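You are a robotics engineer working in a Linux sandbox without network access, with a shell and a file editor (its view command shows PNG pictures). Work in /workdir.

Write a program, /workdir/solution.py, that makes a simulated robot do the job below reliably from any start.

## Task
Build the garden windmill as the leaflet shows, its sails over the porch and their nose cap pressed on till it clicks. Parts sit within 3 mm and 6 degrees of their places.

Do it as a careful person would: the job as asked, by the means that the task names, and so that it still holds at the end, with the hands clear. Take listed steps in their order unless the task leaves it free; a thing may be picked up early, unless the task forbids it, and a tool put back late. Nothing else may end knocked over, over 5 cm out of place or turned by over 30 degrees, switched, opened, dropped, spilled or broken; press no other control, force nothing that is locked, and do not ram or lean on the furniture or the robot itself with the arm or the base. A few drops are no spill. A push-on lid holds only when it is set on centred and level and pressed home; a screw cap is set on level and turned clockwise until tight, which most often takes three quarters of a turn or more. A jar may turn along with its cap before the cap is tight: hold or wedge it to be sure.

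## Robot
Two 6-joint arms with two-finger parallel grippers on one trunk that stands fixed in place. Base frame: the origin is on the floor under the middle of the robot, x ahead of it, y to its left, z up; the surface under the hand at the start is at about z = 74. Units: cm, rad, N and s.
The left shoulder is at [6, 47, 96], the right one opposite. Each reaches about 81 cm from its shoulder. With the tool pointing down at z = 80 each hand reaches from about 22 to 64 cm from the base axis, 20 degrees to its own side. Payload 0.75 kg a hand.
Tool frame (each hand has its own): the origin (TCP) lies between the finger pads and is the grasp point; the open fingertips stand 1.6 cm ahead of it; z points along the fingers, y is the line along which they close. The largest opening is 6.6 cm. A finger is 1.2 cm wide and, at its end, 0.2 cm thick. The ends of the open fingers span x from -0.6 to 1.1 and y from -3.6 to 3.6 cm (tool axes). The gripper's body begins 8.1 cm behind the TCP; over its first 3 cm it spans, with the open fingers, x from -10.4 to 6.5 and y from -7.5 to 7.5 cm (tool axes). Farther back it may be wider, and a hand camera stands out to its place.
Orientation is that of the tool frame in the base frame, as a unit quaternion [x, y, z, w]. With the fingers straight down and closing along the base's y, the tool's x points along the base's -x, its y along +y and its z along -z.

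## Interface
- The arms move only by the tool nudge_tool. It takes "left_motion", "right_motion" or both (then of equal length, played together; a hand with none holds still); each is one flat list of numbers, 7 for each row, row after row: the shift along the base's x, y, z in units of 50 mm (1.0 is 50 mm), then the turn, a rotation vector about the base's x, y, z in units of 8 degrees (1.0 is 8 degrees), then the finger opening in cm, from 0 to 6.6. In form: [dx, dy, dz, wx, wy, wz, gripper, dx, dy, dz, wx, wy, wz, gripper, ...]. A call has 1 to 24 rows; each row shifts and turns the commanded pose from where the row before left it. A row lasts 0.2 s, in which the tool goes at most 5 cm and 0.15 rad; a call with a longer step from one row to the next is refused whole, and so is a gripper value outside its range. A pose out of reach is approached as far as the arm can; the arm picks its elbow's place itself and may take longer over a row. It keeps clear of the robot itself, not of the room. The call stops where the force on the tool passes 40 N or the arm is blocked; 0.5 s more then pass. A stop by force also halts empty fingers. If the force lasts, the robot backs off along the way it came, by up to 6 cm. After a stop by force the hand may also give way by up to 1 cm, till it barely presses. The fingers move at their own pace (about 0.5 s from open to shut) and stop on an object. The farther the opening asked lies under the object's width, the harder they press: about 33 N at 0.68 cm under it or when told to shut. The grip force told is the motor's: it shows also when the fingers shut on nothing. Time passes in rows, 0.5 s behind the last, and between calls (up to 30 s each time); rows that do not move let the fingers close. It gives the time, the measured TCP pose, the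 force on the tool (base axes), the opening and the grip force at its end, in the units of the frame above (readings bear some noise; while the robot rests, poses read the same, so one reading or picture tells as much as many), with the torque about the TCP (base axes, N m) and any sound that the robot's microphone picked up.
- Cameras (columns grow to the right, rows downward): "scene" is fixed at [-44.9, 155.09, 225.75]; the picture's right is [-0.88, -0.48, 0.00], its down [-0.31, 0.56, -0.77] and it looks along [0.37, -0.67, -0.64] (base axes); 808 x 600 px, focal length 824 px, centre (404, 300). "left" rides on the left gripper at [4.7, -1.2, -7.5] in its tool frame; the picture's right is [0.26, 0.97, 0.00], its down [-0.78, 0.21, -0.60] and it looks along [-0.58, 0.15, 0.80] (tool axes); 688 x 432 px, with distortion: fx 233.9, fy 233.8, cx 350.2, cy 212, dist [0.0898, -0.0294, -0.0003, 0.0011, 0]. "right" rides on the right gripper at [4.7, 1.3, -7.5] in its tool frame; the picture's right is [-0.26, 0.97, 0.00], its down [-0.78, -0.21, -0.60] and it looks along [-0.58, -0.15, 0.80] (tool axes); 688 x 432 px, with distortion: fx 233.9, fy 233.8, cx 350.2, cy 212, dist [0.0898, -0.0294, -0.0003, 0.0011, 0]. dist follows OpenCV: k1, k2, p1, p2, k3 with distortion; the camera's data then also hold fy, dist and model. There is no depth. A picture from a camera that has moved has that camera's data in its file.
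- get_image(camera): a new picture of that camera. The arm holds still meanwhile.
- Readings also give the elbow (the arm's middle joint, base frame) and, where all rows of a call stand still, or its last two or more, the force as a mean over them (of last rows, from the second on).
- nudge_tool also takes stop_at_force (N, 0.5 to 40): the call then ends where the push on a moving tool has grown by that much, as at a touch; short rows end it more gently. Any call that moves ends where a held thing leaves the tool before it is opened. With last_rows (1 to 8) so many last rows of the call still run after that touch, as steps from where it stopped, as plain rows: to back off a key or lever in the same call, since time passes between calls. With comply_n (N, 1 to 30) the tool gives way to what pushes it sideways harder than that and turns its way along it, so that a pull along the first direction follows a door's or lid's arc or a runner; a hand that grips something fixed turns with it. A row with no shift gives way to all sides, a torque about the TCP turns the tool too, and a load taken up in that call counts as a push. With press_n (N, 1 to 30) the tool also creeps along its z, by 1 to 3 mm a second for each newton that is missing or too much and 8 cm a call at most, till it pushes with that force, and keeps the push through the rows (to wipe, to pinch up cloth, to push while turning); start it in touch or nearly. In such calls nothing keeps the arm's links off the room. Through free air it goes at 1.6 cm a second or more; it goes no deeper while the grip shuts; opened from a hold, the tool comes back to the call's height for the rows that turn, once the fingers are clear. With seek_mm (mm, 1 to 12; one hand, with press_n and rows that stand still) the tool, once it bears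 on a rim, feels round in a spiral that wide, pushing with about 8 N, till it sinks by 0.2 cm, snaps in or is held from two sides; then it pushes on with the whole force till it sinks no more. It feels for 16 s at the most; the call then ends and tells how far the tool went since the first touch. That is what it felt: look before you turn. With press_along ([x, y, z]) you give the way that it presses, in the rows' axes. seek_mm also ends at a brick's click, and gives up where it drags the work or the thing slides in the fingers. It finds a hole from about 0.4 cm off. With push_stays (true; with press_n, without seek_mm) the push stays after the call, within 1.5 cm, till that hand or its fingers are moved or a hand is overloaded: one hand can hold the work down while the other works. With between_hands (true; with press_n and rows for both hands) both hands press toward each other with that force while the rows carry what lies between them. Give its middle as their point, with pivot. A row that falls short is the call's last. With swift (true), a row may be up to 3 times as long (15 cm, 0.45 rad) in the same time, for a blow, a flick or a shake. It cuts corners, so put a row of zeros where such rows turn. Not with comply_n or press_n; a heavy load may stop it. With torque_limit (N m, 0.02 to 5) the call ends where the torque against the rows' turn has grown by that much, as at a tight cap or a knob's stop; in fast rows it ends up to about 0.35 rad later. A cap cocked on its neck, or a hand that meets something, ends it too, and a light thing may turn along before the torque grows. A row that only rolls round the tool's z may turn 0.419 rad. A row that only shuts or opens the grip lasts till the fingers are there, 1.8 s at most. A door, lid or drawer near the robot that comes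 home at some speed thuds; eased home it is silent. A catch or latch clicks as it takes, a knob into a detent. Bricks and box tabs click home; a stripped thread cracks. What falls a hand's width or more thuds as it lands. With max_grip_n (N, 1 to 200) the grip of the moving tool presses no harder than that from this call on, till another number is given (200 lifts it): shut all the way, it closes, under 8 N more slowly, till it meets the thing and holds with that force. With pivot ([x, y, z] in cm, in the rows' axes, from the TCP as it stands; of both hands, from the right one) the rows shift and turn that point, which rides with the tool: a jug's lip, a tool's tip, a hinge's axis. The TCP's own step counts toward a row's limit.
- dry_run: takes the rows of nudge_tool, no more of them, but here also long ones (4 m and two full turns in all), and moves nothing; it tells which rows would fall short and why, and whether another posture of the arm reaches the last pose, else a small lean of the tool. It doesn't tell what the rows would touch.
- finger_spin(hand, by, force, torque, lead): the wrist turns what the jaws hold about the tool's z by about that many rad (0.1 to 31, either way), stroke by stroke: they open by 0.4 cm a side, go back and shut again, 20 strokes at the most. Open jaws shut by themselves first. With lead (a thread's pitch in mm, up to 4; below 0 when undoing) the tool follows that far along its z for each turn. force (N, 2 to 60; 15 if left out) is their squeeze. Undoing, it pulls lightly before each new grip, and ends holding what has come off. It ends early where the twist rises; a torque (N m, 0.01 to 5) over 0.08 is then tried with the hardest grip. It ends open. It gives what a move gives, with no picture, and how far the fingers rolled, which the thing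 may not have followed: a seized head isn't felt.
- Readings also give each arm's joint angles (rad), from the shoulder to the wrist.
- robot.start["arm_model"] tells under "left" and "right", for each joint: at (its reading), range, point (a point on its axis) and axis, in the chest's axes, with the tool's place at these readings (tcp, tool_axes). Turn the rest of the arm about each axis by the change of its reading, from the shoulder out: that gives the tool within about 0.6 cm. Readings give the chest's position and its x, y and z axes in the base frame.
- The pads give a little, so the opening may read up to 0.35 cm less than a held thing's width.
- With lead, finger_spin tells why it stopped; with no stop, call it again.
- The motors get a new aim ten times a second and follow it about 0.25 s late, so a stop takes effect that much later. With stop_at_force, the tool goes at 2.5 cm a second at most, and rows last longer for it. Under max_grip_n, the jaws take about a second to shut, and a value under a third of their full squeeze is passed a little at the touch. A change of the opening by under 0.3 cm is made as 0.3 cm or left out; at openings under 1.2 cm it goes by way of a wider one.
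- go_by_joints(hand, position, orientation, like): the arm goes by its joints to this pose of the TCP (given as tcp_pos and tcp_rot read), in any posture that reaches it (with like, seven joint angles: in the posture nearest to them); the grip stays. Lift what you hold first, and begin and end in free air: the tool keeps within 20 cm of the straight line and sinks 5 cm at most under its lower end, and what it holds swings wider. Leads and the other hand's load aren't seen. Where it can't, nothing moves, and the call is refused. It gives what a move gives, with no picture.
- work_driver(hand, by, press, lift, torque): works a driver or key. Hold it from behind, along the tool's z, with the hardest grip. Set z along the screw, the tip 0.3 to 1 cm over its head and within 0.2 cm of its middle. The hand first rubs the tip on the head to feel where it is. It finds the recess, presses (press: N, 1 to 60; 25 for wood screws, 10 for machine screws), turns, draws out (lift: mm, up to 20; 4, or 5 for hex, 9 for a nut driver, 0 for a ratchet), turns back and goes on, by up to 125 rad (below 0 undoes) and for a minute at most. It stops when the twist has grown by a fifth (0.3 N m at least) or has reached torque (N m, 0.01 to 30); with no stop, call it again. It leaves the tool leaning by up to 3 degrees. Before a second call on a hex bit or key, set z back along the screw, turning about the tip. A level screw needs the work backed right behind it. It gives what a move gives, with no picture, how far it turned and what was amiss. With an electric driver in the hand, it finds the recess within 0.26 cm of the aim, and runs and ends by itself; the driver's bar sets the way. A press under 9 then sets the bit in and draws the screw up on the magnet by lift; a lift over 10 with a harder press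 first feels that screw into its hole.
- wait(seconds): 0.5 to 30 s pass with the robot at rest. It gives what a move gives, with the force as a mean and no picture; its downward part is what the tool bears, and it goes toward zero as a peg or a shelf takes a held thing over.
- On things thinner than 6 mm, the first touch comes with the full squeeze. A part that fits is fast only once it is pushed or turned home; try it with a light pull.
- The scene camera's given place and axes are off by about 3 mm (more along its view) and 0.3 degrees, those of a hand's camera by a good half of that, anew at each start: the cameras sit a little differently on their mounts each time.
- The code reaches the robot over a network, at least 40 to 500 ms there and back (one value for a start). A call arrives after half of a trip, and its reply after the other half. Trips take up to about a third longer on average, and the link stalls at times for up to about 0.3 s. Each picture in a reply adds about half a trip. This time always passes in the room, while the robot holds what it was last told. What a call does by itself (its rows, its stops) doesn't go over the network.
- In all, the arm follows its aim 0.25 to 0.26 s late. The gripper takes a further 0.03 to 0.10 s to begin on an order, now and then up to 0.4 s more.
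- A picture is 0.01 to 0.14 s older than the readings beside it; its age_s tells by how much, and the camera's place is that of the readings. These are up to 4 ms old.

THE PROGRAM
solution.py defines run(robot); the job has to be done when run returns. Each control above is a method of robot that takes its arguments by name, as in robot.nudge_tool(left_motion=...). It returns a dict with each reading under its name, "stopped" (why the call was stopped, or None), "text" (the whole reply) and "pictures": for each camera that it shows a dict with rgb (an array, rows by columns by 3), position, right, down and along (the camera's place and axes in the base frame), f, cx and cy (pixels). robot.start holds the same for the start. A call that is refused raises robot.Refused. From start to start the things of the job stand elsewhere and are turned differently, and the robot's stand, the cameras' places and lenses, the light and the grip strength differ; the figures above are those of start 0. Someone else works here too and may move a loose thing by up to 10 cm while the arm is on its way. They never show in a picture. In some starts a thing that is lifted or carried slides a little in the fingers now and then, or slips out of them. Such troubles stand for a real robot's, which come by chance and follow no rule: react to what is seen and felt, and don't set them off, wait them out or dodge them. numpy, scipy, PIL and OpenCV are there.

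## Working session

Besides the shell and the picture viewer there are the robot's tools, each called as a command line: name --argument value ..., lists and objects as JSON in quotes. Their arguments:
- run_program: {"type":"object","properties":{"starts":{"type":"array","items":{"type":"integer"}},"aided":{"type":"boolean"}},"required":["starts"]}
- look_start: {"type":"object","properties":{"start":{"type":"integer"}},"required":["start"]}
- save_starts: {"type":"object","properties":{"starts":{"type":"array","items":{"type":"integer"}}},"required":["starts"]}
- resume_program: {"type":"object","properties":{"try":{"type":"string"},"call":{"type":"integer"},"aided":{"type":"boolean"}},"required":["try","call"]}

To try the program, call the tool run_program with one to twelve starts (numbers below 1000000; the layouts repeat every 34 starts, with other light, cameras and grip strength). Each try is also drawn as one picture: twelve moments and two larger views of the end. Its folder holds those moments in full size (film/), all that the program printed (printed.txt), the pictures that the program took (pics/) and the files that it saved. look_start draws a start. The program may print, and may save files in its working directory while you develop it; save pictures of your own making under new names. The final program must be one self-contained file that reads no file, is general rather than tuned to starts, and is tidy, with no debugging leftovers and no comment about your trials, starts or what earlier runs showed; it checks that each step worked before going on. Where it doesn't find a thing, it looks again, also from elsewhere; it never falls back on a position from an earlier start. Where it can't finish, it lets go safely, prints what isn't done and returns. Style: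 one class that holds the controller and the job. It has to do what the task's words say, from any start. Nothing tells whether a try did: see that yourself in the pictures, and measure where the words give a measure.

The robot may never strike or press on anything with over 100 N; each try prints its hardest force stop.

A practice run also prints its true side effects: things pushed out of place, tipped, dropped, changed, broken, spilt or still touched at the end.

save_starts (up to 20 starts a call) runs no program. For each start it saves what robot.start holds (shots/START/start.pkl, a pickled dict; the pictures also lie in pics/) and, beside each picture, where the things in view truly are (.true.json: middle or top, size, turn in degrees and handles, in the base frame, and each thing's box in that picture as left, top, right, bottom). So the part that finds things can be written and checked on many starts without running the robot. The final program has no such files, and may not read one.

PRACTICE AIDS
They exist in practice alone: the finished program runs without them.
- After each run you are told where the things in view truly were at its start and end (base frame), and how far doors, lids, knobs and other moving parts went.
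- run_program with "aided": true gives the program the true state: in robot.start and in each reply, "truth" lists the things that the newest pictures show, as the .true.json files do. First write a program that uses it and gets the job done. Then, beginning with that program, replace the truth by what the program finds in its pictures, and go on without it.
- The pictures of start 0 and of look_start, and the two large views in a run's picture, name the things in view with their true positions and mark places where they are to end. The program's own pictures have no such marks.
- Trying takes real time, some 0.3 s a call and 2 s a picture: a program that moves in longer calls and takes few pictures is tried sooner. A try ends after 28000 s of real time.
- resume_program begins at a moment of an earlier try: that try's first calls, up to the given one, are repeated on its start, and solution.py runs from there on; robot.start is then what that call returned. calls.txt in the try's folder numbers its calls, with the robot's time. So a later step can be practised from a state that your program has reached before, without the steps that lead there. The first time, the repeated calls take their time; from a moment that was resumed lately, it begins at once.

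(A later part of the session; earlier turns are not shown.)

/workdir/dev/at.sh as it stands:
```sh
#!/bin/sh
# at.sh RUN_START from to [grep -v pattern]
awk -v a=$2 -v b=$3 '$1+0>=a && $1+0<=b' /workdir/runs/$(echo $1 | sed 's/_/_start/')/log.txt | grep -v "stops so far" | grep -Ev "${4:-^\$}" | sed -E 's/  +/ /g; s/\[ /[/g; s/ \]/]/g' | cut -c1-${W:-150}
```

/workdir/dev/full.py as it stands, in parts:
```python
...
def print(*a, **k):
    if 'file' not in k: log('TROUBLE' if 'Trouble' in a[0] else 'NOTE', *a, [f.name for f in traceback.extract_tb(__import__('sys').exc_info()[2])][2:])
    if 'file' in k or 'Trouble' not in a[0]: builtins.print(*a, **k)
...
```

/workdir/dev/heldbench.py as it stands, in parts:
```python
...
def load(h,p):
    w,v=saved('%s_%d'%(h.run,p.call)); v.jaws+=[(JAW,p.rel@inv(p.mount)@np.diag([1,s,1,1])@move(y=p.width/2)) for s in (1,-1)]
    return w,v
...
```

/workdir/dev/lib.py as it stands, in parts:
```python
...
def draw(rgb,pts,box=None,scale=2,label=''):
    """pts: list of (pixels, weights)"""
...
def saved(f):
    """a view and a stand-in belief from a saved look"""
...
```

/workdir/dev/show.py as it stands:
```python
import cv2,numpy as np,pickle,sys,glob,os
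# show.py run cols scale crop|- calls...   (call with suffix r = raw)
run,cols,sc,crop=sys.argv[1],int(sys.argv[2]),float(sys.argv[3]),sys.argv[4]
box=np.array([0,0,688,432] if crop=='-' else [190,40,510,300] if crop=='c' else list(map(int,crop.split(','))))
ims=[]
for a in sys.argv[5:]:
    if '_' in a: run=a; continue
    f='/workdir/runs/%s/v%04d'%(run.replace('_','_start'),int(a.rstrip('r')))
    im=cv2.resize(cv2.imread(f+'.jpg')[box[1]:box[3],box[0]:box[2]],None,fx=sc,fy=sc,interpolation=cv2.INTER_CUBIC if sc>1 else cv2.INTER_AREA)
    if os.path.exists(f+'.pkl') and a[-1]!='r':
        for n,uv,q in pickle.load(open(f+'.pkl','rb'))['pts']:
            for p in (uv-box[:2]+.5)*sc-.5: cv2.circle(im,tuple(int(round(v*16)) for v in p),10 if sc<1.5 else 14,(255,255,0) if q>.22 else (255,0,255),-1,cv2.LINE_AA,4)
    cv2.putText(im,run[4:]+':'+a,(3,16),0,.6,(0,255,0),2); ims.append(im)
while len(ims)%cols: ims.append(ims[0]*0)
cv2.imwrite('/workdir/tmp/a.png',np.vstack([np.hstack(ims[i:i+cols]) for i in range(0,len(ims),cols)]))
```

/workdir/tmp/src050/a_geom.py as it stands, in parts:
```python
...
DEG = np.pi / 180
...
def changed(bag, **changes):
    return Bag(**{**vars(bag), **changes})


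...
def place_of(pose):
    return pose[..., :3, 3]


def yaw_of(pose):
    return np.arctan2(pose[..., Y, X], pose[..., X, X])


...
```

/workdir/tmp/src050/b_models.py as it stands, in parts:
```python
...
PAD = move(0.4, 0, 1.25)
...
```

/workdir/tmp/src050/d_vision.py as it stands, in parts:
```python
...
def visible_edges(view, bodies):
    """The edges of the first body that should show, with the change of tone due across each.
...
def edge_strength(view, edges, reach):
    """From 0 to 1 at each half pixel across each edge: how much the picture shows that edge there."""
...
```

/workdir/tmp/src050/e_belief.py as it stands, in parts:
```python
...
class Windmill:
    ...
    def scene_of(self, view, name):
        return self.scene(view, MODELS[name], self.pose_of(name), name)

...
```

```bash
cd /workdir && W=125 dev/at.sh 050_147 800 1020 "cand|look" | head -120
```

```text
800 at grip [-0.12 -0.03 -0.14 -0. -0. 0.]
803 held 0.76 [0.1 0.01 0.05 -0.01 -0. -0.]
810 hover [0. 0. 1.05] [0.01 -0. 0.97 0. -0. -0.] [-0.01 0. 0.04]
811 lower [-0.09 0.04 0.53 -0. 0. 0.] [0. 0. 0.]
812 lower [-0.08 0.04 0.11 -0. 0. 0.] [0. 0. 0.]
813 lower [-0.09 0.07 -0.02 -0. -0. 0.] [0. 0. 0.]
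819 left shaft True [-0.03 -0.06 0.02 -0. -0. -0.]
819 ===== roof cpu 144
819 plan roof to floor skew 0.00 right 0.09 5.80 -0.00
824 at grip [-0.07 -0.01 0.06 0. 0. 0.]
827 held 5.72 [0.05 0.03 -0.09 -0. 0. 0.]
834 hover [0. 0. 1.85] [-0.01 0.1 1.92 0.01 -0. 0.] [-0. -0.01 -0.04]
837 hover [0. 0. 1.85] [-0.02 0.13 1.86 0.01 0. 0.01] [-0. -0.04 -0.06]
840 hover [0. 0. 1.85] [-0.02 0.1 1.84 0. -0. 0.01] [-0. -0.07 -0.07]
843 hover [0. 0. 1.85] [-0.07 0.06 1.85 0. -0. 0.01] [0.01 -0.06 -0.06]
844 lower [0.1 -0.09 1.39 0. -0. -0.] [0. 0. 0.]
845 lower [0. -0.05 1.01 -0. -0. -0.] [0. 0. 0.]
846 lower [0. -0.03 0.69 -0. -0. -0.] [0. 0. 0.]
847 lower [0.05 -0.05 0.26 0. -0. -0.] [0. 0. 0.]
848 lower [0.06 -0.05 0.05 0. -0. 0.] [0. 0. 0.]
849 lower [0.06 -0.05 0.05 0. -0. 0.] [0. 0. 0.]
850 lower [0.07 -0.04 0.05 0. -0. 0.] [0. 0. 0.]
855 upset roof 1 [-0.05 -0.04 0.1 -0.01 0.01 0.01] 50.00
855 left roof True [-0.05 -0.04 0.1 -0.01 0.01 0.01]
855 ===== cream cpu 146
855 plan cream to shaft skew 0.00 right 0.26 2.80 0.17
861 at grip [-0.06 -0.14 -0.04 0. -0.01 -0.]
864 held 2.74 [0.08 0.02 -0.04 0.01 0.01 0.]
876 hover [0. 0. 3.55] [0.12 0. 3.53 0. 0. -0.] [-0.03 -0.06 -0.01]
880 hover [0. 0. 3.55] [0.05 0.04 3.54 0. -0. -0.] [-0.03 -0.07 0.01]
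881 lower [-0.01 -0.07 3.27 0. -0. 0.] [0. 0. -0.]
884 lower [0.13 -0.05 2.98 0. 0. -0.] [-0. 0.01 -0.01]
887 lower [0.06 -0.06 2.74 0. 0. 0.] [-0.02 0.01 -0.]
890 lower [0.08 0.06 2.47 -0. -0. 0.01] [-0.03 0.01 0.]
893 lower [0.03 -0.23 2.2 -0. -0. -0.] [-0.04 0.01 0.01]
896 lower [-0.02 -0.09 2.02 0. 0.01 0.] [-0.08 0.03 -0.06]
899 lower [0.06 0.03 1.76 -0. 0. 0.] [-0.06 0. -0.05]
902 lower [-0.05 -0.18 1.51 -0. 0.01 -0.01] [-0.1 0.01 -0.04]
905 lower [0.03 0.01 1.23 -0. -0. 0.] [-0.1 0. -0.04]
908 lower [-0.01 -0.11 1. 0. 0. 0.] [-0.09 0.01 -0.05]
911 lower [0.03 0.02 0.82 -0. -0.02 -0.01] [-0.05 0.02 -0.12]
914 lower [0. 0.02 0.55 -0. 0. 0.01] [-0.03 0.01 -0.12]
917 lower [0.06 -0.03 0.28 0. -0. 0.01] [-0.03 0. -0.14]
920 lower [0.05 -0.04 0.03 0. -0.01 -0.01] [0.04 0.04 -0.15]
926 left cream True [0.03 -0.01 -0.01 0.04 -0.02 -0.]
926 ===== red cpu 158
926 plan finial to None skew 0.00 right 0.53 1.40 0.17
935 at grip [-0.03 -0.03 0.05 -0. -0. -0.]
938 held 1.26 [-0.09 0. -0.05 0.01 -0.02 0.]
945 hover [0. 0. 0.35] [0.05 0.05 0.35 0. 0. 0.] [-0.07 -0.02 -0.03]
946 lower [-0.07 0.05 -0.02 0. 0. 0.] [0. 0. 0.]
952 left finial True [-0.21 0.05 -0.01 -0.01 0.01 0.]
952 plan red to shaft skew 0.00 right 0.34 2.80 0.17
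958 at grip [0.06 -0.05 0.01 0. -0. -0.]
961 held 2.74 [-0.05 -0. -0.07 0.01 0. 0.]
973 hover [0. 0. 2.35] [0.17 -0.15 2.28 0. -0.01 0.] [-0.03 0.03 0.]
977 hover [0. 0. 2.35] [0.08 -0.04 2.38 0. -0. -0.] [-0.07 0.05 -0.02]
981 hover [0. 0. 2.35] [0.02 -0.03 2.25 0.01 -0. 0.] [-0.07 0.04 0.]
982 lower [0.04 -0.06 2. 0. -0. 0.] [0. 0. 0.]
985 lower [0.05 -0.06 1.67 0. -0. 0.] [-0. 0.06 0.06]
988 lower [0.04 0.03 1.39 -0. -0.01 -0.] [-0. 0.03 0.05]
991 lower [0.17 0.02 1.2 0. -0.02 0.01] [0.04 -0.06 -0.04]
994 lower [0.04 -0.1 0.89 0.01 0. -0.] [0.02 0.06 0.02]
997 lower [0.11 -0.06 0.62 -0.01 -0. 0.] [0.02 0.01 0.01]
1000 lower [0.07 -0.06 0.29 -0. 0. 0.] [-0.03 0.01 0.04]
1003 lower [0.02 -0.05 0.07 0. -0. 0.] [-0.02 0.01 0.03]
1008 upset red 0.30 [0.01 -0.79 -0.01 0.03 0.01 -0.03] 69.57
1009 left red True [-0.01 -0.73 -0. 0.05 0.01 -0.02]
1018 upset red 0.30 [-0.03 0.05 -0.01 -0.06 -0.02 -0.01] 37.45
1018 review red 2
1018 TROUBLE Trouble with the red: the red does not sit right. ['advance', '<genexpr>', 'carry', 'deliver', 'confirm']
```

```bash
cd /workdir && W=170 dev/at.sh 050_147 1000 1030 "cand"; cd dev; python show.py 050_147 3 0.65 - 1002 1003 1008 1009 1018 1018r
```

```text
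1000 look right cre:53 sma:40 roo:38 flo:37 med:25 sha:31 red:55
1000 lower [0.07 -0.06 0.29 -0. 0. 0.] [-0.03 0.01 0.04]
1002 look left foo:51 dec:41 cre:43 roo:70 lar:52 sha:21 med:40 sma:44 flo:83 rai8:51 rai7:52 rai6:52 rai1:50 rai2:54 red:37
1003 look right cre:57 sma:32 roo:33 flo:39 med:30 sha:28 red:53
1003 lower [0.02 -0.05 0.07 0. -0. 0.] [-0.02 0.01 0.03]
1008 upset red 0.30 [0.01 -0.79 -0.01 0.03 0.01 -0.03] 69.57
1008 look right cre:36 sma:12 med:20 roo:15 flo:20 sha:15 red:61
1009 look left red:37 dec:36 foo:48 cre:10 roo:57 sha:14 lar:64 med:48 flo:18 sma:65 rai8:52 rai6:54 rai7:53 rai1:53 rai2:51
1009 left red True [-0.01 -0.73 -0. 0.05 0.01 -0.02]
1013 look right cre:19 dec:54 rac:43 lar:59 roo:53 med:40 flo:29 sma:26 sha:15 rai8:72 rai3:43 red:54
1018 upset red 0.30 [-0.03 0.05 -0.01 -0.06 -0.02 -0.01] 37.45
1018 look right cre:26 dec:50 lar:47 roo:56 med:48 flo:18 sma:45 rai7:63 rai8:40 rai1:19 red:55
1018 review red 2
1018 TROUBLE Trouble with the red: the red does not sit right. ['advance', '<genexpr>', 'carry', 'deliver', 'confirm']
1022 upset red 0.30 [-0.15 0.04 -0.03 0.06 0.02 0.02] 40.42
1022 look right cre:7 dec:29 foo:35 roo:23 sha:6 flo:34 sma:44 med:43 lar:15 blo:63 rai3:33 rai5:54 rai4:42 rai8:60 rai7:50 rai1:45 rai2:47 fin:67 red:48
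1025 look right cre:10 foo:34 dec:32 roo:60 lar:74 flo:24 sha:18 sma:36 rai1:46 rai7:58 rai6:18 rai2:72 rai8:77 rai3:51 fin:56 red:60
1025 review red 2
1025 ===== red cpu 171
1025 plan red to shaft skew 0.00 right 0.54 2.80 0.17
1027 look right cre:44 roo:39 flo:30 sma:6 sha:5 red:56
```

View /workdir/tmp/a.png

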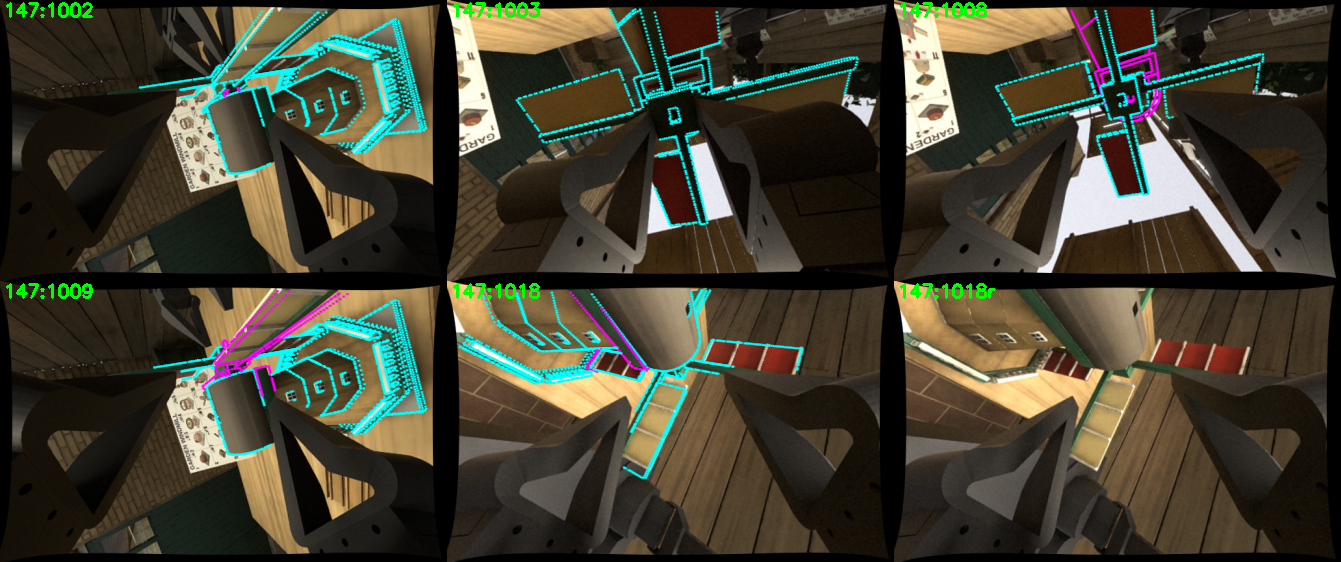

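```bash
cd /workdir && grep -E "^ *(100[0-9])\b" runs/050_start147/calls.txt | cut -c1-260; cat > tmp/t.py <<'E'
exec(open('/workdir/dev/lib.py').read())
for c in (855,920,926,973,981,991,1003,1009,1013,1018,1025,1027):
    try: d=pickle.load(open('/workdir/runs/050_start147/v%04d.pkl'%c,'rb'))
    except Exception: continue
    print(c,d['hand'],*['%s %.1f'%(n,(yaw_of(d['parts'][n])/DEG+45)%90-45) for n in ('foot','deck','large','medium','small','floor','roof')],place_of(d['parts']['cream']),place_of(d['parts']['red']),place_of(d['pose']@inv(d['arm'].mount)@PAD))
E
python tmp/t.py; cd dev; python show.py 050_147 2 2 200,0,520,300 1002r 1009r
```

```text
1000 1081.6 s get_image
1001 1082.6 s go_by_joints
1002 1082.7 s get_image
1003 1083.1 s get_image
1004 1084.2 s go_by_joints
1005 1085.1 s nudge_tool
1006 1086.9 s nudge_tool
1007 1087.8 s nudge_tool
1008 1087.9 s get_image
1009 1088.3 s get_image
855 right foot -2.6 deck -3.5 large -3.5 medium -3.0 small -2.7 floor -3.3 roof -2.9 [ 41.91 -43.1   74.01] [ 58.23 -42.39  73.99] [ 33.09 -16.05 100.37]
920 right foot -2.4 deck -3.2 large -3.2 medium -3.1 small -2.5 floor -2.6 roof -2.3 [ 32.9  -20.74  96.83] [ 58.23 -42.39  73.99] [ 32.93 -21.34  96.83]
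926 left foot -2.3 deck -3.3 large -3.3 medium -3.2 small -2.4 floor -2.3 roof -2.1 [ 32.9  -20.73  96.83] [ 58.23 -42.4   73.99] [ 26.18 -15.11  99.2 ]
973 right foot -2.5 deck -3.5 large -3.5 medium -3.6 small -3.2 floor -2.7 roof -2.0 [ 32.98 -20.84  96.79] [ 32.97 -24.3   96.97] [ 32.95 -24.92  96.9 ]
981 right foot -2.5 deck -3.5 large -3.5 medium -3.6 small -3.5 floor -3.0 roof -2.2 [ 32.99 -20.85  96.78] [ 32.85 -24.28  96.82] [ 32.83 -24.93  96.75]
991 right foot -2.3 deck -3.5 large -3.7 medium -3.9 small -4.3 floor -3.4 roof -2.4 [ 33.06 -20.82  96.82] [ 32.9  -23.18  97.03] [ 32.88 -23.86  96.96]
1003 right foot -2.3 deck -3.4 large -3.3 medium -3.6 small -3.9 floor -3.1 roof -2.0 [ 32.99 -20.87  96.77] [ 32.93 -22.12  96.81] [ 32.91 -22.83  96.73]
1009 left foot -2.4 deck -3.4 large -3.6 medium -4.0 small -4.6 floor -5.0 roof -3.7 [ 32.36 -20.86  96.75] [ 32.98 -22.1   96.82] [ 26.4  -17.48 101.5 ]
1013 right foot -2.4 deck -3.4 large -3.6 medium -3.9 small -4.1 floor -4.5 roof -2.7 [ 32.35 -20.87  96.75] [ 32.96 -22.11  96.81] [ 37.82 -27.04 103.43]
1018 right foot -2.4 deck -3.4 large -3.5 medium -3.7 small -3.9 floor -4.5 roof -2.6 [ 32.35 -20.87  96.76] [ 32.91 -22.1   96.79] [ 27.27 -16.88 101.23]
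1025 right foot -2.3 deck -3.4 large -3.5 medium -3.7 small -3.9 floor -4.2 roof -2.4 [ 32.36 -20.89  96.76] [ 32.91 -22.1   96.71] [ 30.47 -26.09 105.32]
1027 right foot -2.3 deck -3.4 large -3.4 medium -3.7 small -3.8 floor -4.2 roof -2.3 [ 32.31 -20.88  96.75] [ 32.97 -22.18  96.76] [ 32.82 -25.04  99.52]
```

View /workdir/tmp/a.png

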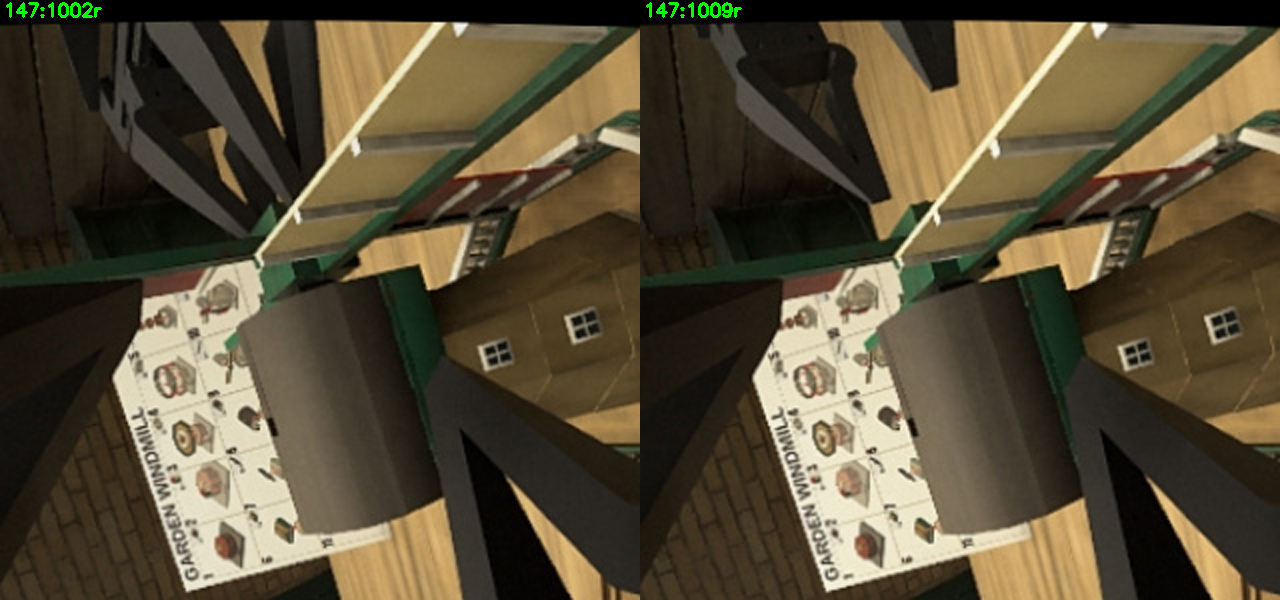

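```bash
cd /workdir && sed -n 1,235p src/d_vision.py; cat > tmp/t.py <<'E'
exec(open('/workdir/dev/lib.py').read())
w,v=saved('050_147_1008'); v2=changed(v,rgb=np.clip((v.rgb/255.)**0.5*255*1.2,0,255).astype(np.uint8))
pts=[]
for n in ('cream','red'):
    e=visible_edges(v,w.scene_of(v,n)); pts.append((e.pixels,edge_strength(v,e,1).max(1)))
cv2.imwrite('tmp/a.png',draw(v2.rgb,pts[:1],(100,20,620,300),2.4))
E
python tmp/t.py
```

```text
# ---------------------------------------------------------------- pictures

SIGHTS = np.array([(np.sin(lean) * np.cos(a), np.sin(lean) * np.sin(a), np.cos(lean))
                   for lean, count in ((0, 1), (22 * DEG, 8), (42 * DEG, 12), (60 * DEG, 16))
                   for a in np.arange(count) * 2 * np.pi / count])


def tones(rgb):
    """Brightness and two colour differences, scaled for finding edges."""
    r, g, b = rgb[..., 0], rgb[..., 1], rgb[..., 2]
    total = r + g + b + 60
    return np.stack([total / 520, 3.5 * (r - g) / total, 1.6 * (r + g - 2 * b) / total], -1)


def plain_tones(rgb):
    """Like tones, but blur mixes these evenly, so that edges stay where they are."""
    return (rgb / np.float32(255)) ** 1.4 @ np.array([(1, 3, 1.5), (1, -3, 1.5), (1, 0, -3)], np.float32)


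def project(view, points):
    return points[..., :2] / np.maximum(points[..., 2:], 1e-3) * view.f + view.centre


def rays_of(view, pixels):
    return np.c_[(pixels - view.centre) / view.f, np.ones(len(pixels))]


def on_level(view, pixels, height):
    """Where the rays through these pixels meet a level plane."""
    rays, eye = rays_of(view, pixels) @ view.pose[:3, :3].T, place_of(view.pose)
    return eye + rays * ((height - eye[Z]) / np.minimum(rays[:, Z], -1e-3))[:, None]


def find_table(views):
    """The pose of the table top: that at which wood gives way to something else all along its rim."""
    grid = np.stack(np.meshgrid(np.arange(0.0, 120), np.arange(-100.0, 101), [TABLE]), -1)[:, :, 0]
    wood, seen = 0, np.float32(0.01)
    for view in views:
        pixels = project(view, apply(inv(view.pose), grid))
        wood, seen = wood + lookup(np.sqrt(view.wood) * view.free, pixels), seen + lookup(view.free, pixels)
    wood = np.where(seen > 1, wood / seen, np.nan)
    rim = np.array([(x, y, 0) for t in np.linspace(-0.97, 0.97, 40) for side in (1, -1) for x, y in ((side, t), (t, side))])
    best = np.array([58.0, 0, 0])
    for step in (1.5, 0.4):
        stances = best + step * np.mgrid[-12:13, -18:19, -15:16].reshape(3, -1).T * (1, 1, DEG)
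        inner, outer = (lookup(wood, (apply(standing(stances), rim * TABLE_HALF + by * np.trunc(rim)) - grid[0, 0])[..., :2])
                        for by in (-step - 0.3, step + 0.3))
        best = stances[np.nansum(inner - outer, 1).argmax()]
    return standing(best)


def ahead(points):
    """Whether points lie where the table roughly is."""
    return (points[..., X] > 19) & (points[..., X] < 88) & (np.abs(points[..., Y]) < 68)


def lookup(image, pixels):
    flat = np.clip(pixels, -9, 9999).astype(np.float32).reshape(len(pixels), -1, 2)
    return cv2.remap(image, flat, None, cv2.INTER_LINEAR).reshape(pixels.shape[:-1] + image.shape[2:])


def blank_out(view, mask, corners, margin):
    """Strikes a convex solid, given in the camera's axes, from a mask."""
    front, back = corners[corners[:, Z] >= 0.3], corners[corners[:, Z] < 0.3][:, None]
    if len(front):
        cut = back + (front - back) * ((0.3 - back[..., Z]) / (front[:, Z] - back[..., Z]))[..., None]
        hull = cv2.convexHull(project(view, np.vstack([front, cut.reshape(-1, 3)])).round().astype(np.int32))
        cv2.fillConvexPoly(mask, hull, 0)
        cv2.polylines(mask, [hull], True, 0, 2 * margin + 1)


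def camera_pose(picture):
    pose = move(*picture["position"])
    pose[:3, :3] = Rotation.from_matrix(np.array([picture[k] for k in ("right", "down", "along")]).T).as_matrix()
    return pose


def develop(picture):
    """A picture without lens distortion, with its tones and its light as judged by the table top."""
    f, centre = picture["f"], np.array([picture["cx"], picture["cy"]])
    lens, ideal = (np.array([[f, 0, centre[0]], [0, fy, centre[1]], [0, 0, 1]]) for fy in (picture.get("fy", f), f))
    inner = np.pad(np.ones(np.subtract(picture["rgb"].shape[:2], 8), np.uint8), 4)
    rgb, free = (cv2.undistort(image, lens, np.array(picture.get("dist", np.zeros(5))), None, ideal)
                 for image in (np.asarray(picture["rgb"], np.uint8), inner))
    view = Bag(rgb=rgb, f=f, centre=centre, pose=camera_pose(picture), free=free * inner, light=np.ones(3),
               tone=tones(cv2.GaussianBlur(rgb.astype(np.float32), (0, 0), 0.6)),
               plain=cv2.GaussianBlur(plain_tones(rgb), (0, 0), 0.6))
    pixels = np.argwhere(free[::8, ::8])[:, ::-1] * 8
    wood = rgb[pixels[:, 1], pixels[:, 0]].astype(float)
    wood = wood[ahead(on_level(view, pixels, TABLE)) & (wood[:, 0] > 90) & (wood[:, 1] > 1.1 * wood[:, 2])]
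    if len(wood) > 30:
        view.light = np.percentile(wood, 55, axis=0) / PAINTS["table"]
    view.wood = likeness(view, view.tone, np.array(PAINTS["table"]), np.float32(1))
    return view


def cast(bodies, rays):
    """Depth, paint, normal and body number where each ray first meets a (solids, pose) of the list."""
    hit = Bag(depth=np.full(len(rays), np.inf), paint=np.zeros((len(rays), 3)) + PAINTS["table"],
              normal=np.zeros((len(rays), 3)), body=np.full(len(rays), -1))
    for number, (solids, pose) in enumerate(bodies):
        eye, along = place_of(inv(pose)), rays @ pose[:3, :3] + 1e-12
        a, b = (solids.low - eye) / along, (solids.high - eye) / along
        near = np.flatnonzero(np.minimum(a, b).max(1).clip(0) < np.minimum(np.maximum(a, b).min(1), hit.depth))
        if not len(near):
            continue
        slope = solids.planes[:, :3] @ along[near].T + 1e-12
        reach = -(solids.planes[:, :3] @ eye + solids.planes[:, 3])[:, None] / slope
        entries = np.where(slope < 0, reach, -np.inf)
        entry = np.maximum.reduceat(entries, solids.first)
        leave = np.minimum.reduceat(np.where(slope > 0, reach, np.inf), solids.first)
        entry[(entry >= leave) | (entry <= 0)] = np.inf
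        solid, depth = entry.argmin(0), entry.min(0)
        face = ((entries == depth) & (solids.owner[:, None] == solid)).argmax(0)
        first = depth < hit.depth[near]
        near = near[first]
        hit.depth[near], hit.paint[near], hit.body[near] = depth[first], solids.paints[face[first]], number
        hit.normal[near] = solids.planes[face[first], :3] @ pose[:3, :3].T
    return hit


def shaded(hit, up):
    """The colours of a cast under light from above, and how much each surface faces that light."""
    facing = np.where(hit.body < 0, 1, np.clip(hit.normal @ up, -0.2, 1))
    lit = np.maximum(facing, facing * (2 - facing))
    return hit.paint * (SIDE_LIGHT + (1 - SIDE_LIGHT) * lit[:, None]), facing


def likeness(view, seen, colours, facing):
    """From 0 to 1: how well the tones seen agree with these colours in the picture's light."""
    due = tones(np.minimum(colours * view.light, 255)).astype(np.float32)
    slack = (0.32 - 0.14 * facing).astype(np.float32)
    miss = (np.log((seen[..., 0] + 1e-3) / due[..., 0]) / slack) ** 2
    miss += ((seen[..., 1] - due[..., 1]) / (0.06 + 0.25 * np.abs(due[..., 1] - 0.24))) ** 2
    miss += ((seen[..., 2] - due[..., 2]) / (0.07 + 0.15 * np.abs(due[..., 2] - 0.47))) ** 2
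    return 1 / (1 + 0.25 * miss) ** 2


def gloss_likeness(view, seen, colours, facing):
    """Like likeness, for paint, whose tops may be pale with glare."""
    glare = 85 * (facing > 0.9)[..., None]
    return np.maximum(likeness(view, seen, colours, facing), 0.6 * likeness(view, seen, colours + glare, facing))


def templates(thing, rest=np.eye(4)):
    """For each line of sight, points on and around a thing that rests so.

    A row holds the point, the thing's colour there or next to it, how much that surface faces the light,
    whether the point is on the thing, and whether it bears the key paint.
    """
    key = rest.round(2).tobytes()
    if key not in thing.templates:
        corners, rows, random = apply(rest, thing.corners), [], np.random.default_rng(0)
        middle = (corners.min(0) + corners.max(0)) / 2
        for sight in SIGHTS:
            eye = move(*(middle + (30 + thing.radius) * sight)) @ spin(Z, np.arctan2(sight[Y], sight[X]))
            eye = eye @ spin(Y, np.arccos(sight[Z]) + np.pi)
            flat = project(Bag(f=1, centre=0), apply(inv(eye), corners))
            step = np.sqrt(np.ptp(flat, axis=0).prod()) / 36
            halo = round(0.012 / step) + 1
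            grid = np.stack(np.meshgrid(*(np.arange(low - 2 * halo * step, high + 2 * halo * step, step)
                                          for low, high in zip(flat.min(0), flat.max(0))), [1.0]), -1)
            hit = cast([(thing, inv(eye) @ rest)], grid.reshape(-1, 3))
            away, nearest = distance_transform_edt(hit.body.reshape(grid.shape[:2]) < 0, return_indices=True)
            away, nearest = away.ravel(), np.ravel_multi_index(nearest, away.shape).ravel()
            used = np.flatnonzero((away == 0) | ((away > halo) & (away <= 2 * halo)))
            colours, facing = shaded(hit, eye[Z, :3])
            _, group, sizes = np.unique(hit.paint[used] @ (1, 1e3, 1e6) + 0.5 * (facing[used] > 0.5),
                                        return_inverse=True, return_counts=True)
            share = np.cumsum(sizes[np.sort(group)] ** -0.5)
            order = np.lexsort((random.random(len(used)), group))
            drawn = used[order[np.searchsorted(share, (np.arange(120) + 0.5) / 120 * share[-1])]]
            source = nearest[drawn]
            rows.append(np.c_[apply(eye, grid.reshape(-1, 3)[drawn] * hit.depth[source, None]), colours[source],
                              facing[source], away[drawn] == 0, (hit.paint[drawn] == PAINTS[thing.key]).all(1)])
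        thing.templates[key] = np.array(rows, np.float32)
    return thing.templates[key]


def match(view, template, poses, stride=1):
    """How much a picture speaks for a thing at each pose; what it doesn't show counts nothing."""
    poses = inv(view.pose) @ poses
    toward_eye = -np.einsum("nij,ni->nj", poses[:, :3, :3], place_of(poses)) - template[0, :, :3].mean(0)
    rows = template[(toward_eye @ SIGHTS.T).argmax(1), ::stride]
    pixels = project(view, apply(poses.astype(np.float32), rows[..., :3]))
    like = gloss_likeness(view, lookup(view.tone, pixels), rows[..., 3:6], rows[..., 6])
    ground = lookup(view.ground, pixels)
    vote = 0.6 * (like - ground - 0.02) / (like + ground + 0.02) + 0.4 * (like - ground)
    return (np.where(rows[..., 7] > 0, vote, -np.maximum(vote, 0)) * lookup(view.unclaimed, pixels)).mean(1)


def search(views, thing, rest, random, allowed):
    """The likeliest poses of a thing on the table by its colours, each with the pictures that show it best."""
    template = templates(thing, rest)
    marks = template[template[..., 8 if template[..., 8].any() else 7] > 0]
    typical = marks[marks[:, 6].argsort()[[len(marks) // 3, len(marks) * 5 // 6]]]
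    seeds, scores = [np.zeros((0, 3))], [np.zeros(0)]
    for view in views:
        like = np.maximum(*(gloss_likeness(view, view.tone[::2, ::2], mark[3:6], mark[6]) for mark in typical))
        like = (like - view.ground[::2, ::2]) * view.unclaimed[::2, ::2]
        pixels = np.argwhere(like > 0.1)[:, ::-1] * 2
        pixels = pixels[allowed(on_level(view, pixels, TABLE + marks[:, Z].mean()))]
        if not len(pixels):
            continue
        _, cell, crowd = np.unique(pixels // 24 @ (1, 99), return_inverse=True, return_counts=True)
        chance = like[pixels[:, 1] // 2, pixels[:, 0] // 2].astype(float) ** 2 / np.sqrt(crowd[cell])
        count = min(8 * len(pixels), 800 + 3000 // len(views))
        pixels = pixels[random.choice(len(pixels), count, p=chance / chance.sum())]
        mark, yaw = marks[random.integers(len(marks), size=count), None, :3], random.uniform(-np.pi, np.pi, count)
        places = on_level(view, pixels, TABLE + mark[:, 0, Z]) - apply(spin(Z, yaw), mark)[:, 0]
        seeds.append(np.c_[places[:, :2], yaw])
        scores.append(np.where(allowed(places), match(view, template, standing(seeds[-1]), 3), -1))
    seeds = np.vstack(seeds)[np.argsort(-np.concatenate(scores))]
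    spread = np.array([0.5 + 0.15 * thing.radius, 0.5 + 0.15 * thing.radius, 0.12 + 1 / thing.radius])

    def shown(view, spot):
        return lookup(view.unclaimed, project(view, apply(inv(view.pose) @ standing(spot), template[0, :, :3]))).mean()

    while len(seeds):
        near = length(seeds[:, :2] - seeds[0, :2]) < 2 + 0.6 * thing.radius
        spots, seeds = seeds[near][:6], seeds[~near]
        nearest = sorted(views, key=lambda view: -shown(view, spots[0]) / length(place_of(view.pose - standing(spots[0]))))[:3]
        for scale in (1, 0.8, 0.6, 0.4, 0.3, 0.2, 0.12, 0.07):
            tries = np.repeat(spots[:max(1, round(6 * scale))], 20, axis=0)
            tries[1:] += random.normal(size=tries[1:].shape) * spread * scale
            tries = np.vstack([tries, spots[0] + np.outer(np.arange(1, 8), (0, 0, np.pi / 4))])
            score = sum(match(view, template, standing(tries)) for view in nearest)
            spots = tries[np.argsort(-score)]
        yield Bag(score=score.max() / (0.3 + sum(shown(view, spots[0]) for view in nearest)), pose=standing(spots[0]) @ rest,
                  views=[view for view in nearest if shown(view, spots[0]) > 0.25])


def all_pixels(rows, columns):
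    return np.argwhere(np.ones((rows, columns)))[:, ::-1]
```

View /workdir/tmp/a.png

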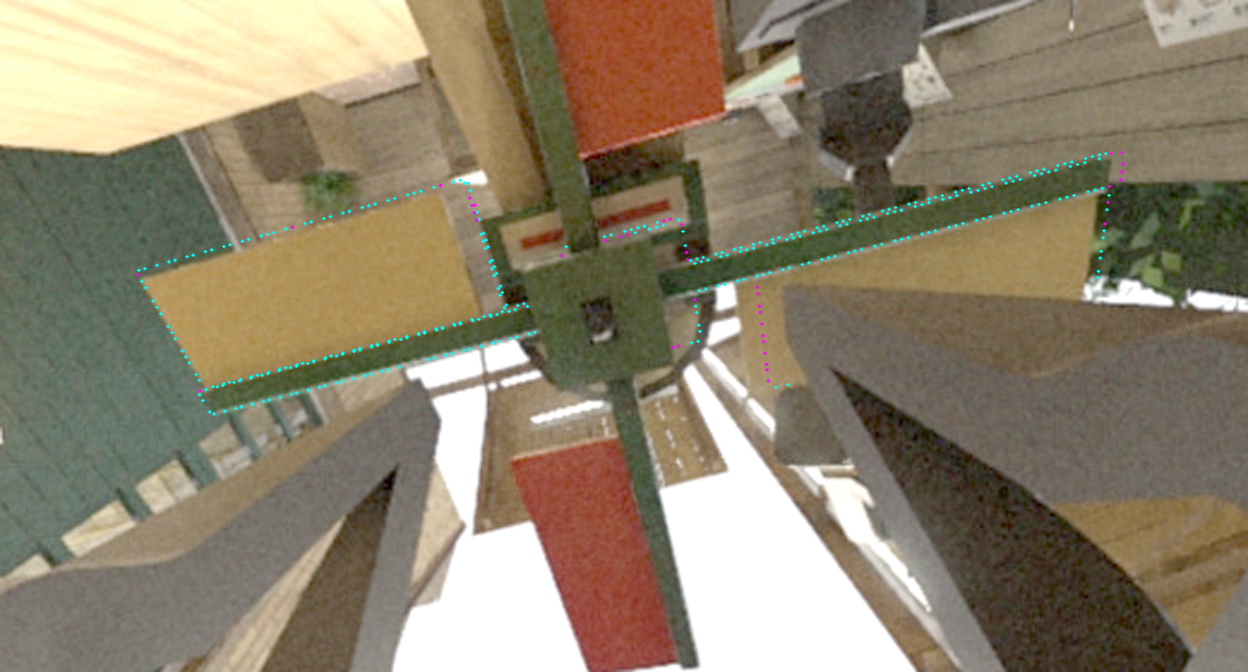

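```bash
cd /workdir && awk '/^def visible_edges/,0' src/d_vision.py
```

```text
def visible_edges(view, bodies):
    """The edges of the first body that should show, with the change of tone due across each.

    Across the outline of a near body any change will do, since the hands' shadows and the background are not known.
    """
    thing, pose = bodies[0]
    points, tangents = apply(pose, thing.points), thing.tangents @ pose[:3, :3].T
    flat = points[:, :2] / np.maximum(points[:, 2:], 1e-3)
    along = tangents[:, :2] - flat * tangents[:, 2:]
    span = length(along) * 0.16 * view.f / np.maximum(points[:, Z], 1e-3)
    span *= (points[:, Z] > 2) & (lookup(view.free, project(view, points)) > 0)
    pitch = max(2.5, span.sum() / 900)
    used = np.flatnonzero(np.diff(np.cumsum(span) // pitch, prepend=0))
    used = used[cast(bodies, np.c_[flat[used], np.ones(len(used))]).depth > 0.998 * points[used, Z] - 0.03]
    points, flat, along = points[used], flat[used], unit(along[used])
    normals = np.c_[-along[:, 1], along[:, 0]]
    beside = np.vstack([flat + pixels / view.f * normals for pixels in (-1.5, -0.05, 0.05, 1.5)])
    hit = cast(bodies, np.c_[beside, np.ones(len(beside))])
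    due = np.split(tones(np.minimum(shaded(hit, view.pose[Z, :3])[0] * view.light, 270)), 4)
    paint, normal, body = (np.split(values, 4) for values in (hit.paint, hit.normal, hit.body))
    step = (due[3] + due[2] - due[1] - due[0]) / 2
    smooth = (paint[1] == paint[2]).all(1) & ((normal[1] * normal[2]).sum(1) > 0.85)
    outline = (body[1] != body[2]) & (body[0] != body[3]) & (length(points) < 29)
    shows = (((due[3] - due[0]) * (due[2] - due[1])).sum(1) > 0.005) & ~smooth | outline
    points, normals, step, outline = points[shows], normals[shows], step[shows], outline[shows]
    slope = np.c_[normals, -(normals * flat[shows]).sum(1)] * view.f / points[:, 2:] @ pose[:3, :3]
    return Bag(pixels=project(view, points), normals=normals, step=step, level=(due[1] + due[2])[shows, 0] / 2,
               anyhow=np.maximum(outline, 0.15 * (np.minimum(body[1], body[2])[shows] < 0)),
               due=np.clip(np.square(step).sum(1) / 0.05, 0.4 * outline, 1),
               shadowed=np.interp(length(points), (13, 20), (0.7, 0.2)), motion=np.c_[slope, np.cross(apply(inv(pose), points), slope)])


def changes_across(image, edges, reach):
    """The pixels at each half step across each edge, and how much the image changes there."""
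    line = edges.pixels[:, None] + np.arange(-reach - 1, reach + 1.1, 0.5)[:, None] * edges.normals[:, None]
    along = edges.normals[:, None, ::-1] * (1, -1)
    profile = sum(lookup(image, line + side * along) for side in (-0.7, 0.7)) / 2
    return line[:, 2:-2], profile[:, 4:] - profile[:, :-4]


def edge_strength(view, edges, reach):
    """From 0 to 1 at each half pixel across each edge: how much the picture shows that edge there."""
    line, change = changes_across(view.tone, edges, reach)
    change[..., 0] *= np.clip(edges.level[:, None] / (lookup(view.tone, line)[..., 0] + 1e-3), 1, 2)
    size, hue = length(change), edges.step[:, None, 1:]
    agreement = np.clip((change * unit(edges.step)[:, None]).sum(-1) / (size + 1e-6), 0, 1) ** 2
    by_hue = np.clip(((change[..., 1:] * hue).sum(-1) + 0.01) / (0.4 * np.square(hue).sum(-1) + 0.01), 0, 1)
    size *= np.maximum(np.maximum(agreement, by_hue * edges.shadowed[:, None]), edges.anyhow[:, None])
    size *= lookup(view.free, line)
    return size ** 2 / (size ** 2 + (0.04 + 0.18 * length(edges.step))[:, None] ** 2)


def rough_fit(view, edges, spread, random):
    """The twist, drawn from this covariance, that lays most edges on edges of the picture."""
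    root = np.linalg.cholesky(spread + 1e-12 * np.eye(6))
    motion = edges.motion @ root
    scatter = np.percentile(length(motion), 80)
    reach = int(min(3.5 * scatter + 2, 36))
    some = slice(None, None, len(motion) // 130 + 1)
    strength = edge_strength(view, Bag(**{key: value[some] for key, value in vars(edges).items()}), reach)
    best, scale, rows = np.zeros((1, 6)), 1.3, np.arange(len(strength))
    while scale * scatter > 0.4:
        blurred = cv2.GaussianBlur(strength, (0, 1), max(0.6 * scale * scatter, 0.5))
        tries = np.vstack([best, best[random.integers(len(best), size=400)] + scale * random.normal(size=(400, 6))])
        columns = np.clip(np.rint(2 * (tries @ motion[some].T + reach)), 0, 4 * reach).astype(int)
        score = blurred[rows, columns].mean(1) * np.exp(-0.006 * np.square(tries).sum(1))
        best, scale = tries[np.argsort(-score)[:6]], 0.6 * scale
    return root @ best[0]


def fine_fit(view, edges, spread, drift):
    """Robust least squares on the edges near by, for a body that has gone `drift` from its prior.

    Gives the further twist, what the picture alone tells of it, and the share of edges found.
    The seventh unknown is how far bright surfaces bleed over dark ones.
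    """
    strength, size = edge_strength(view, edges, 3), length(changes_across(view.plain, edges, 3)[1])
    a, b, c = size[:, :-2], size[:, 1:-1], size[:, 2:]
    peak = (b > a) & (b >= c)
    offsets = np.arange(-2.5, 2.6, 0.5) + 0.25 * (c - a) / np.maximum(2 * b - a - c, 1e-6) * peak
    motion = np.c_[edges.motion, np.tanh(2 * edges.step[:, 0])]
    prior = np.zeros((7, 7))
    prior[:6, :6], prior[6, 6] = inv(spread + 1e-10 * np.eye(6)), 1 / 0.15 ** 2
    step, rows = np.zeros(7), np.arange(len(motion))
    for width in (2.0, 1.4, 1.0, 0.8, 0.8):
        weights = peak * strength[:, 1:-1] / (1 + ((offsets - (motion @ step)[:, None]) / width) ** 2) ** 2
        chosen = weights.argmax(1)
        weighted = motion.T * weights[rows, chosen] * 1.5
        information, pull = weighted @ motion, weighted @ offsets[rows, chosen]
        step = np.linalg.solve(information + prior, pull - prior[:, :6] @ drift)
    seen = weights.max(1)
    share = information[:6, 6] / (information[6, 6] + prior[6, 6])
    return Bag(step=step[:6], information=information[:6, :6] - np.outer(share, information[6, :6]),
               pull=pull[:6] - share * pull[6], weights=seen, quality=seen.sum() / np.maximum(seen, edges.due).sum(),
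               pixels=edges.pixels + offsets[rows, chosen, None] * edges.normals)


def fit_body(view, bodies, spread, random):
    """Fits the first body to the picture; None if too little of it shows."""
    (thing, pose), drift = bodies[0], np.zeros(6)
    edges = visible_edges(view, bodies)
    for turn in range(5):
        if len(edges.pixels) < 10:
            return None
        if turn == 0 and np.einsum("ij,jk,ik->i", edges.motion, spread, edges.motion).mean() > 1:
            step = rough_fit(view, edges, spread, random)
        else:
            fit = fine_fit(view, edges, spread, drift)
            step = fit.step
            if turn == 4 or np.abs(edges.motion @ step).max() < 1.2:
                fit.pull, fit.step = fit.pull + fit.information @ drift, drift + step
                return fit
        drift = drift + step
        edges = visible_edges(view, [(thing, pose @ twist(drift))] + bodies[1:])


def support(fit):
    """How well a picture bears a fit out: the edges it accounts for, each counted once, times its quality."""
    crowd = np.exp(-np.square(fit.pixels[:, None] - fit.pixels).sum(-1) / 8) @ fit.weights
    return fit.quality * (fit.weights ** 2 / (crowd + 1e-6)).sum()


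def far_fit(view, bodies, noise, upset, least, random):
    """The move of the first body, by up to several times an upset, that accounts for clearly more edges, or None."""
    (thing, pose), (spread, axes), found = bodies[0], upset, None
    for step in random.normal(size=(60, 6)) * spread * (3, 3, 3, 2, 2, 2):
        jump = axes @ twist(step) @ inv(axes)
        root = adjoint(inv(jump) @ axes) * spread
        fit = fit_body(view, [(thing, pose @ jump)] + bodies[1:], noise + root @ root.T, random)
        if fit and fit.quality > 0.35 and support(fit) > least:
            least, found = support(fit), jump @ twist(fit.step)
    return found


def edge_credit(view, bodies):
    """How many of the first body's edges show in the picture, less a share of those that should."""
    edges = visible_edges(view, bodies)
    return (edge_strength(view, edges, 1).max(1) - 0.25 * edges.due).sum() if len(edges.due) else 0


def mismatches(view, scenes, region):
    """How badly each of several scenes, drawn over a part of the picture and lit face by face as that is, agrees with it."""
    outside = np.ones_like(view.free)
    blank_out(view, outside, region, 3)
    x, y, width, height = cv2.boundingRect((view.free > outside).astype(np.uint8))
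    if width * height < 30:
        return np.zeros(len(scenes))
    stride = int(np.sqrt(width * height) / 110) + 1
    window = np.s_[y:y + height:stride, x:x + width:stride]
    used, seen = (view.free > outside)[window], view.tone[window]
    rays, misses = rays_of(view, np.mgrid[window][::-1].reshape(2, -1).T), []
    for bodies in scenes:
        hit = cast(bodies, rays)
        colours = np.minimum(shaded(hit, view.pose[Z, :3])[0].reshape(seen.shape) * view.light, 255)
        faces = np.unique((hit.normal.round(2) @ (1, 1e3, 1e6))[used.ravel()], return_inverse=True)[1]
        for due, real in zip(np.moveaxis(colours, -1, 0), view.rgb[window][used].T):
            due[used] *= np.clip((np.bincount(faces, real) + 500) / (np.bincount(faces, due[used]) + 500), 0.5, 1.4)[faces]
        real, due = (cv2.GaussianBlur(image.mean(2) * used + 1, (0, 0), 14 / stride) for image in (view.rgb[window], colours))
        colours *= (real / due)[..., None]
        miss = np.square(seen - tones(cv2.GaussianBlur(colours, (0, 0), 1.0 / stride))).sum(-1)
        misses.append(stride ** 2 * (miss / (miss + 0.3))[used].sum() - 8 * edge_credit(view, bodies))
    return np.array(misses)
```

```bash
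cd /workdir && W=110 dev/at.sh 050_147 1026 1310 "cand|look|upset" | awk 'NR<34 || NR%4==0' | head -60
```

```text
1031 at grip [-0.08 -0.05 -0.05 0. -0. 0.]
1034 held 2.74 [0. 0.02 -0.02 -0.01 -0. -0.]
1035 NOTE heard: thud
1046 hover [0. 0. 2.35] [0.11 -0.09 2.38 0. -0.03 0.] [-0.12 0.05 -0.]
1050 hover [0. 0. 2.35] [-0.05 -0.12 2.35 -0.06 -0.01 0.] [-0.13 0.09 -0.01]
1054 hover [0. 0. 2.35] [-0.01 -0.09 2.34 0.07 -0.07 -0.] [-0.15 0.15 -0.03]
1058 hover [0. 0. 2.35] [0.01 0.05 2.37 -0. -0.06 0.] [-0.16 0.11 -0.02]
1059 lower [-0.04 0.04 2.18 0. -0.01 -0.] [0. 0. 0.]
1062 lower [-0.36 -0.34 2.31 0.02 -0.09 -0.02] [0.34 0.37 -0.37]
1068 hover [0. 0. 2.35] [-0.1 0.53 2.44 -0.02 -0.09 0.01] [-0.12 0.09 -0.01]
1072 hover [0. 0. 2.35] [-0. 0.03 2.39 0. -0.06 -0.] [-0.11 0.1 -0.02]
1076 hover [0. 0. 2.35] [0.13 0. 2.35 0. -0.05 0.] [-0.19 0.1 -0.02]
1080 hover [0. 0. 2.35] [0.08 -0. 2.32 -0.01 -0.04 0.01] [-0.22 0.1 0.]
1081 lower [-0.01 -0.07 2.09 -0.01 -0.01 0.01] [0. -0. 0.]
1084 lower [-0.21 -0.37 2.13 0.02 -0.07 -0.02] [0.17 0.36 -0.2]
1087 lower [-0.15 0.07 1.74 0.01 -0.09 0.] [0.19 0.34 -0.21]
1090 lower [-0.44 0.08 1.46 -0.01 -0.06 -0.] [0.67 0.29 -0.13]
1093 lower [-0.28 0.08 1.39 -0.01 -0.01 -0.01] [0.76 0.25 -0.18]
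1096 lower [-0.15 0.22 1.12 -0.02 -0. 0.] [0.8 0.05 -0.24]
1099 lower [-0.21 -0.08 0.1 0. 0.01 -0.01] [0.96 0.15 0.6]
1102 NOTE heard: thud
1105 left red False [-0. 0. 0.01 0. 0. 0.]
1113 review red -2
1113 TROUBLE Trouble with the red: the red does not sit right. ['advance', '<genexpr>', 'carry', 'deliver', 'c
1121 review red -2
1128 ===== red cpu 205
1128 plan red to shaft skew 0.00 right 0.40 2.80 0.34
1134 at grip [-0.08 0.11 -0.02 -0. 0. 0.]
1137 held 2.74 [0.08 0. -0.09 0.01 0. 0.]
1149 hover [0. 0. 2.35] [0.03 -0.06 2.3 0. -0. 0.] [0.01 -0. 0.01]
1150 lower [0.03 0.01 2.04 -0. 0. -0.] [-0. 0. -0.]
1153 lower [-0.05 -0.29 2.09 0.02 -0.03 -0.] [0.16 0.12 -0.3]
1159 hover [0. 0. 2.35] [-0. 0.53 2.42 -0.01 -0.01 0.02] [0. 0.01 -0.01]
1171 hover [0. 0. 2.35] [0.03 0.03 2.33 0. -0. 0.] [-0.04 -0.01 0.01]
1189 hover [0. 0. 2.35] [0.07 -0.07 2.4 -0. 0. -0.] [-0.03 0.03 -0.01]
1201 lower [-0.15 -0.07 1.92 0.01 -0.03 0.] [0.1 0.03 -0.09]
1215 hover [0.01 0. 1.9] [0.05 0.03 1.87 -0. -0. 0.] [-0.02 0.04 -0.01]
1227 lower [-0.39 -0.21 1.17 -0. -0.08 -0.02] [0.29 0.17 -0.43]
1244 hover [0.01 0. 2.19] [0.05 -0.19 2.35 0.01 -0.01 0.] [-0.02 0.06 -0.01]
1257 lower [-0.06 -0.01 1.52 0.01 -0.04 0.] [0.15 0.06 -0.28]
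1274 hover [0.04 -0.01 1.92] [0.01 0. 1.95 -0. -0. -0.] [-0.01 0.05 -0.01]
1286 lower [-0.03 0.2 0.8 -0.01 -0.03 0.] [0.83 -0.33 0.02]
1301 left red False [0.01 -0. 0.02 0. 0. 0.]
```

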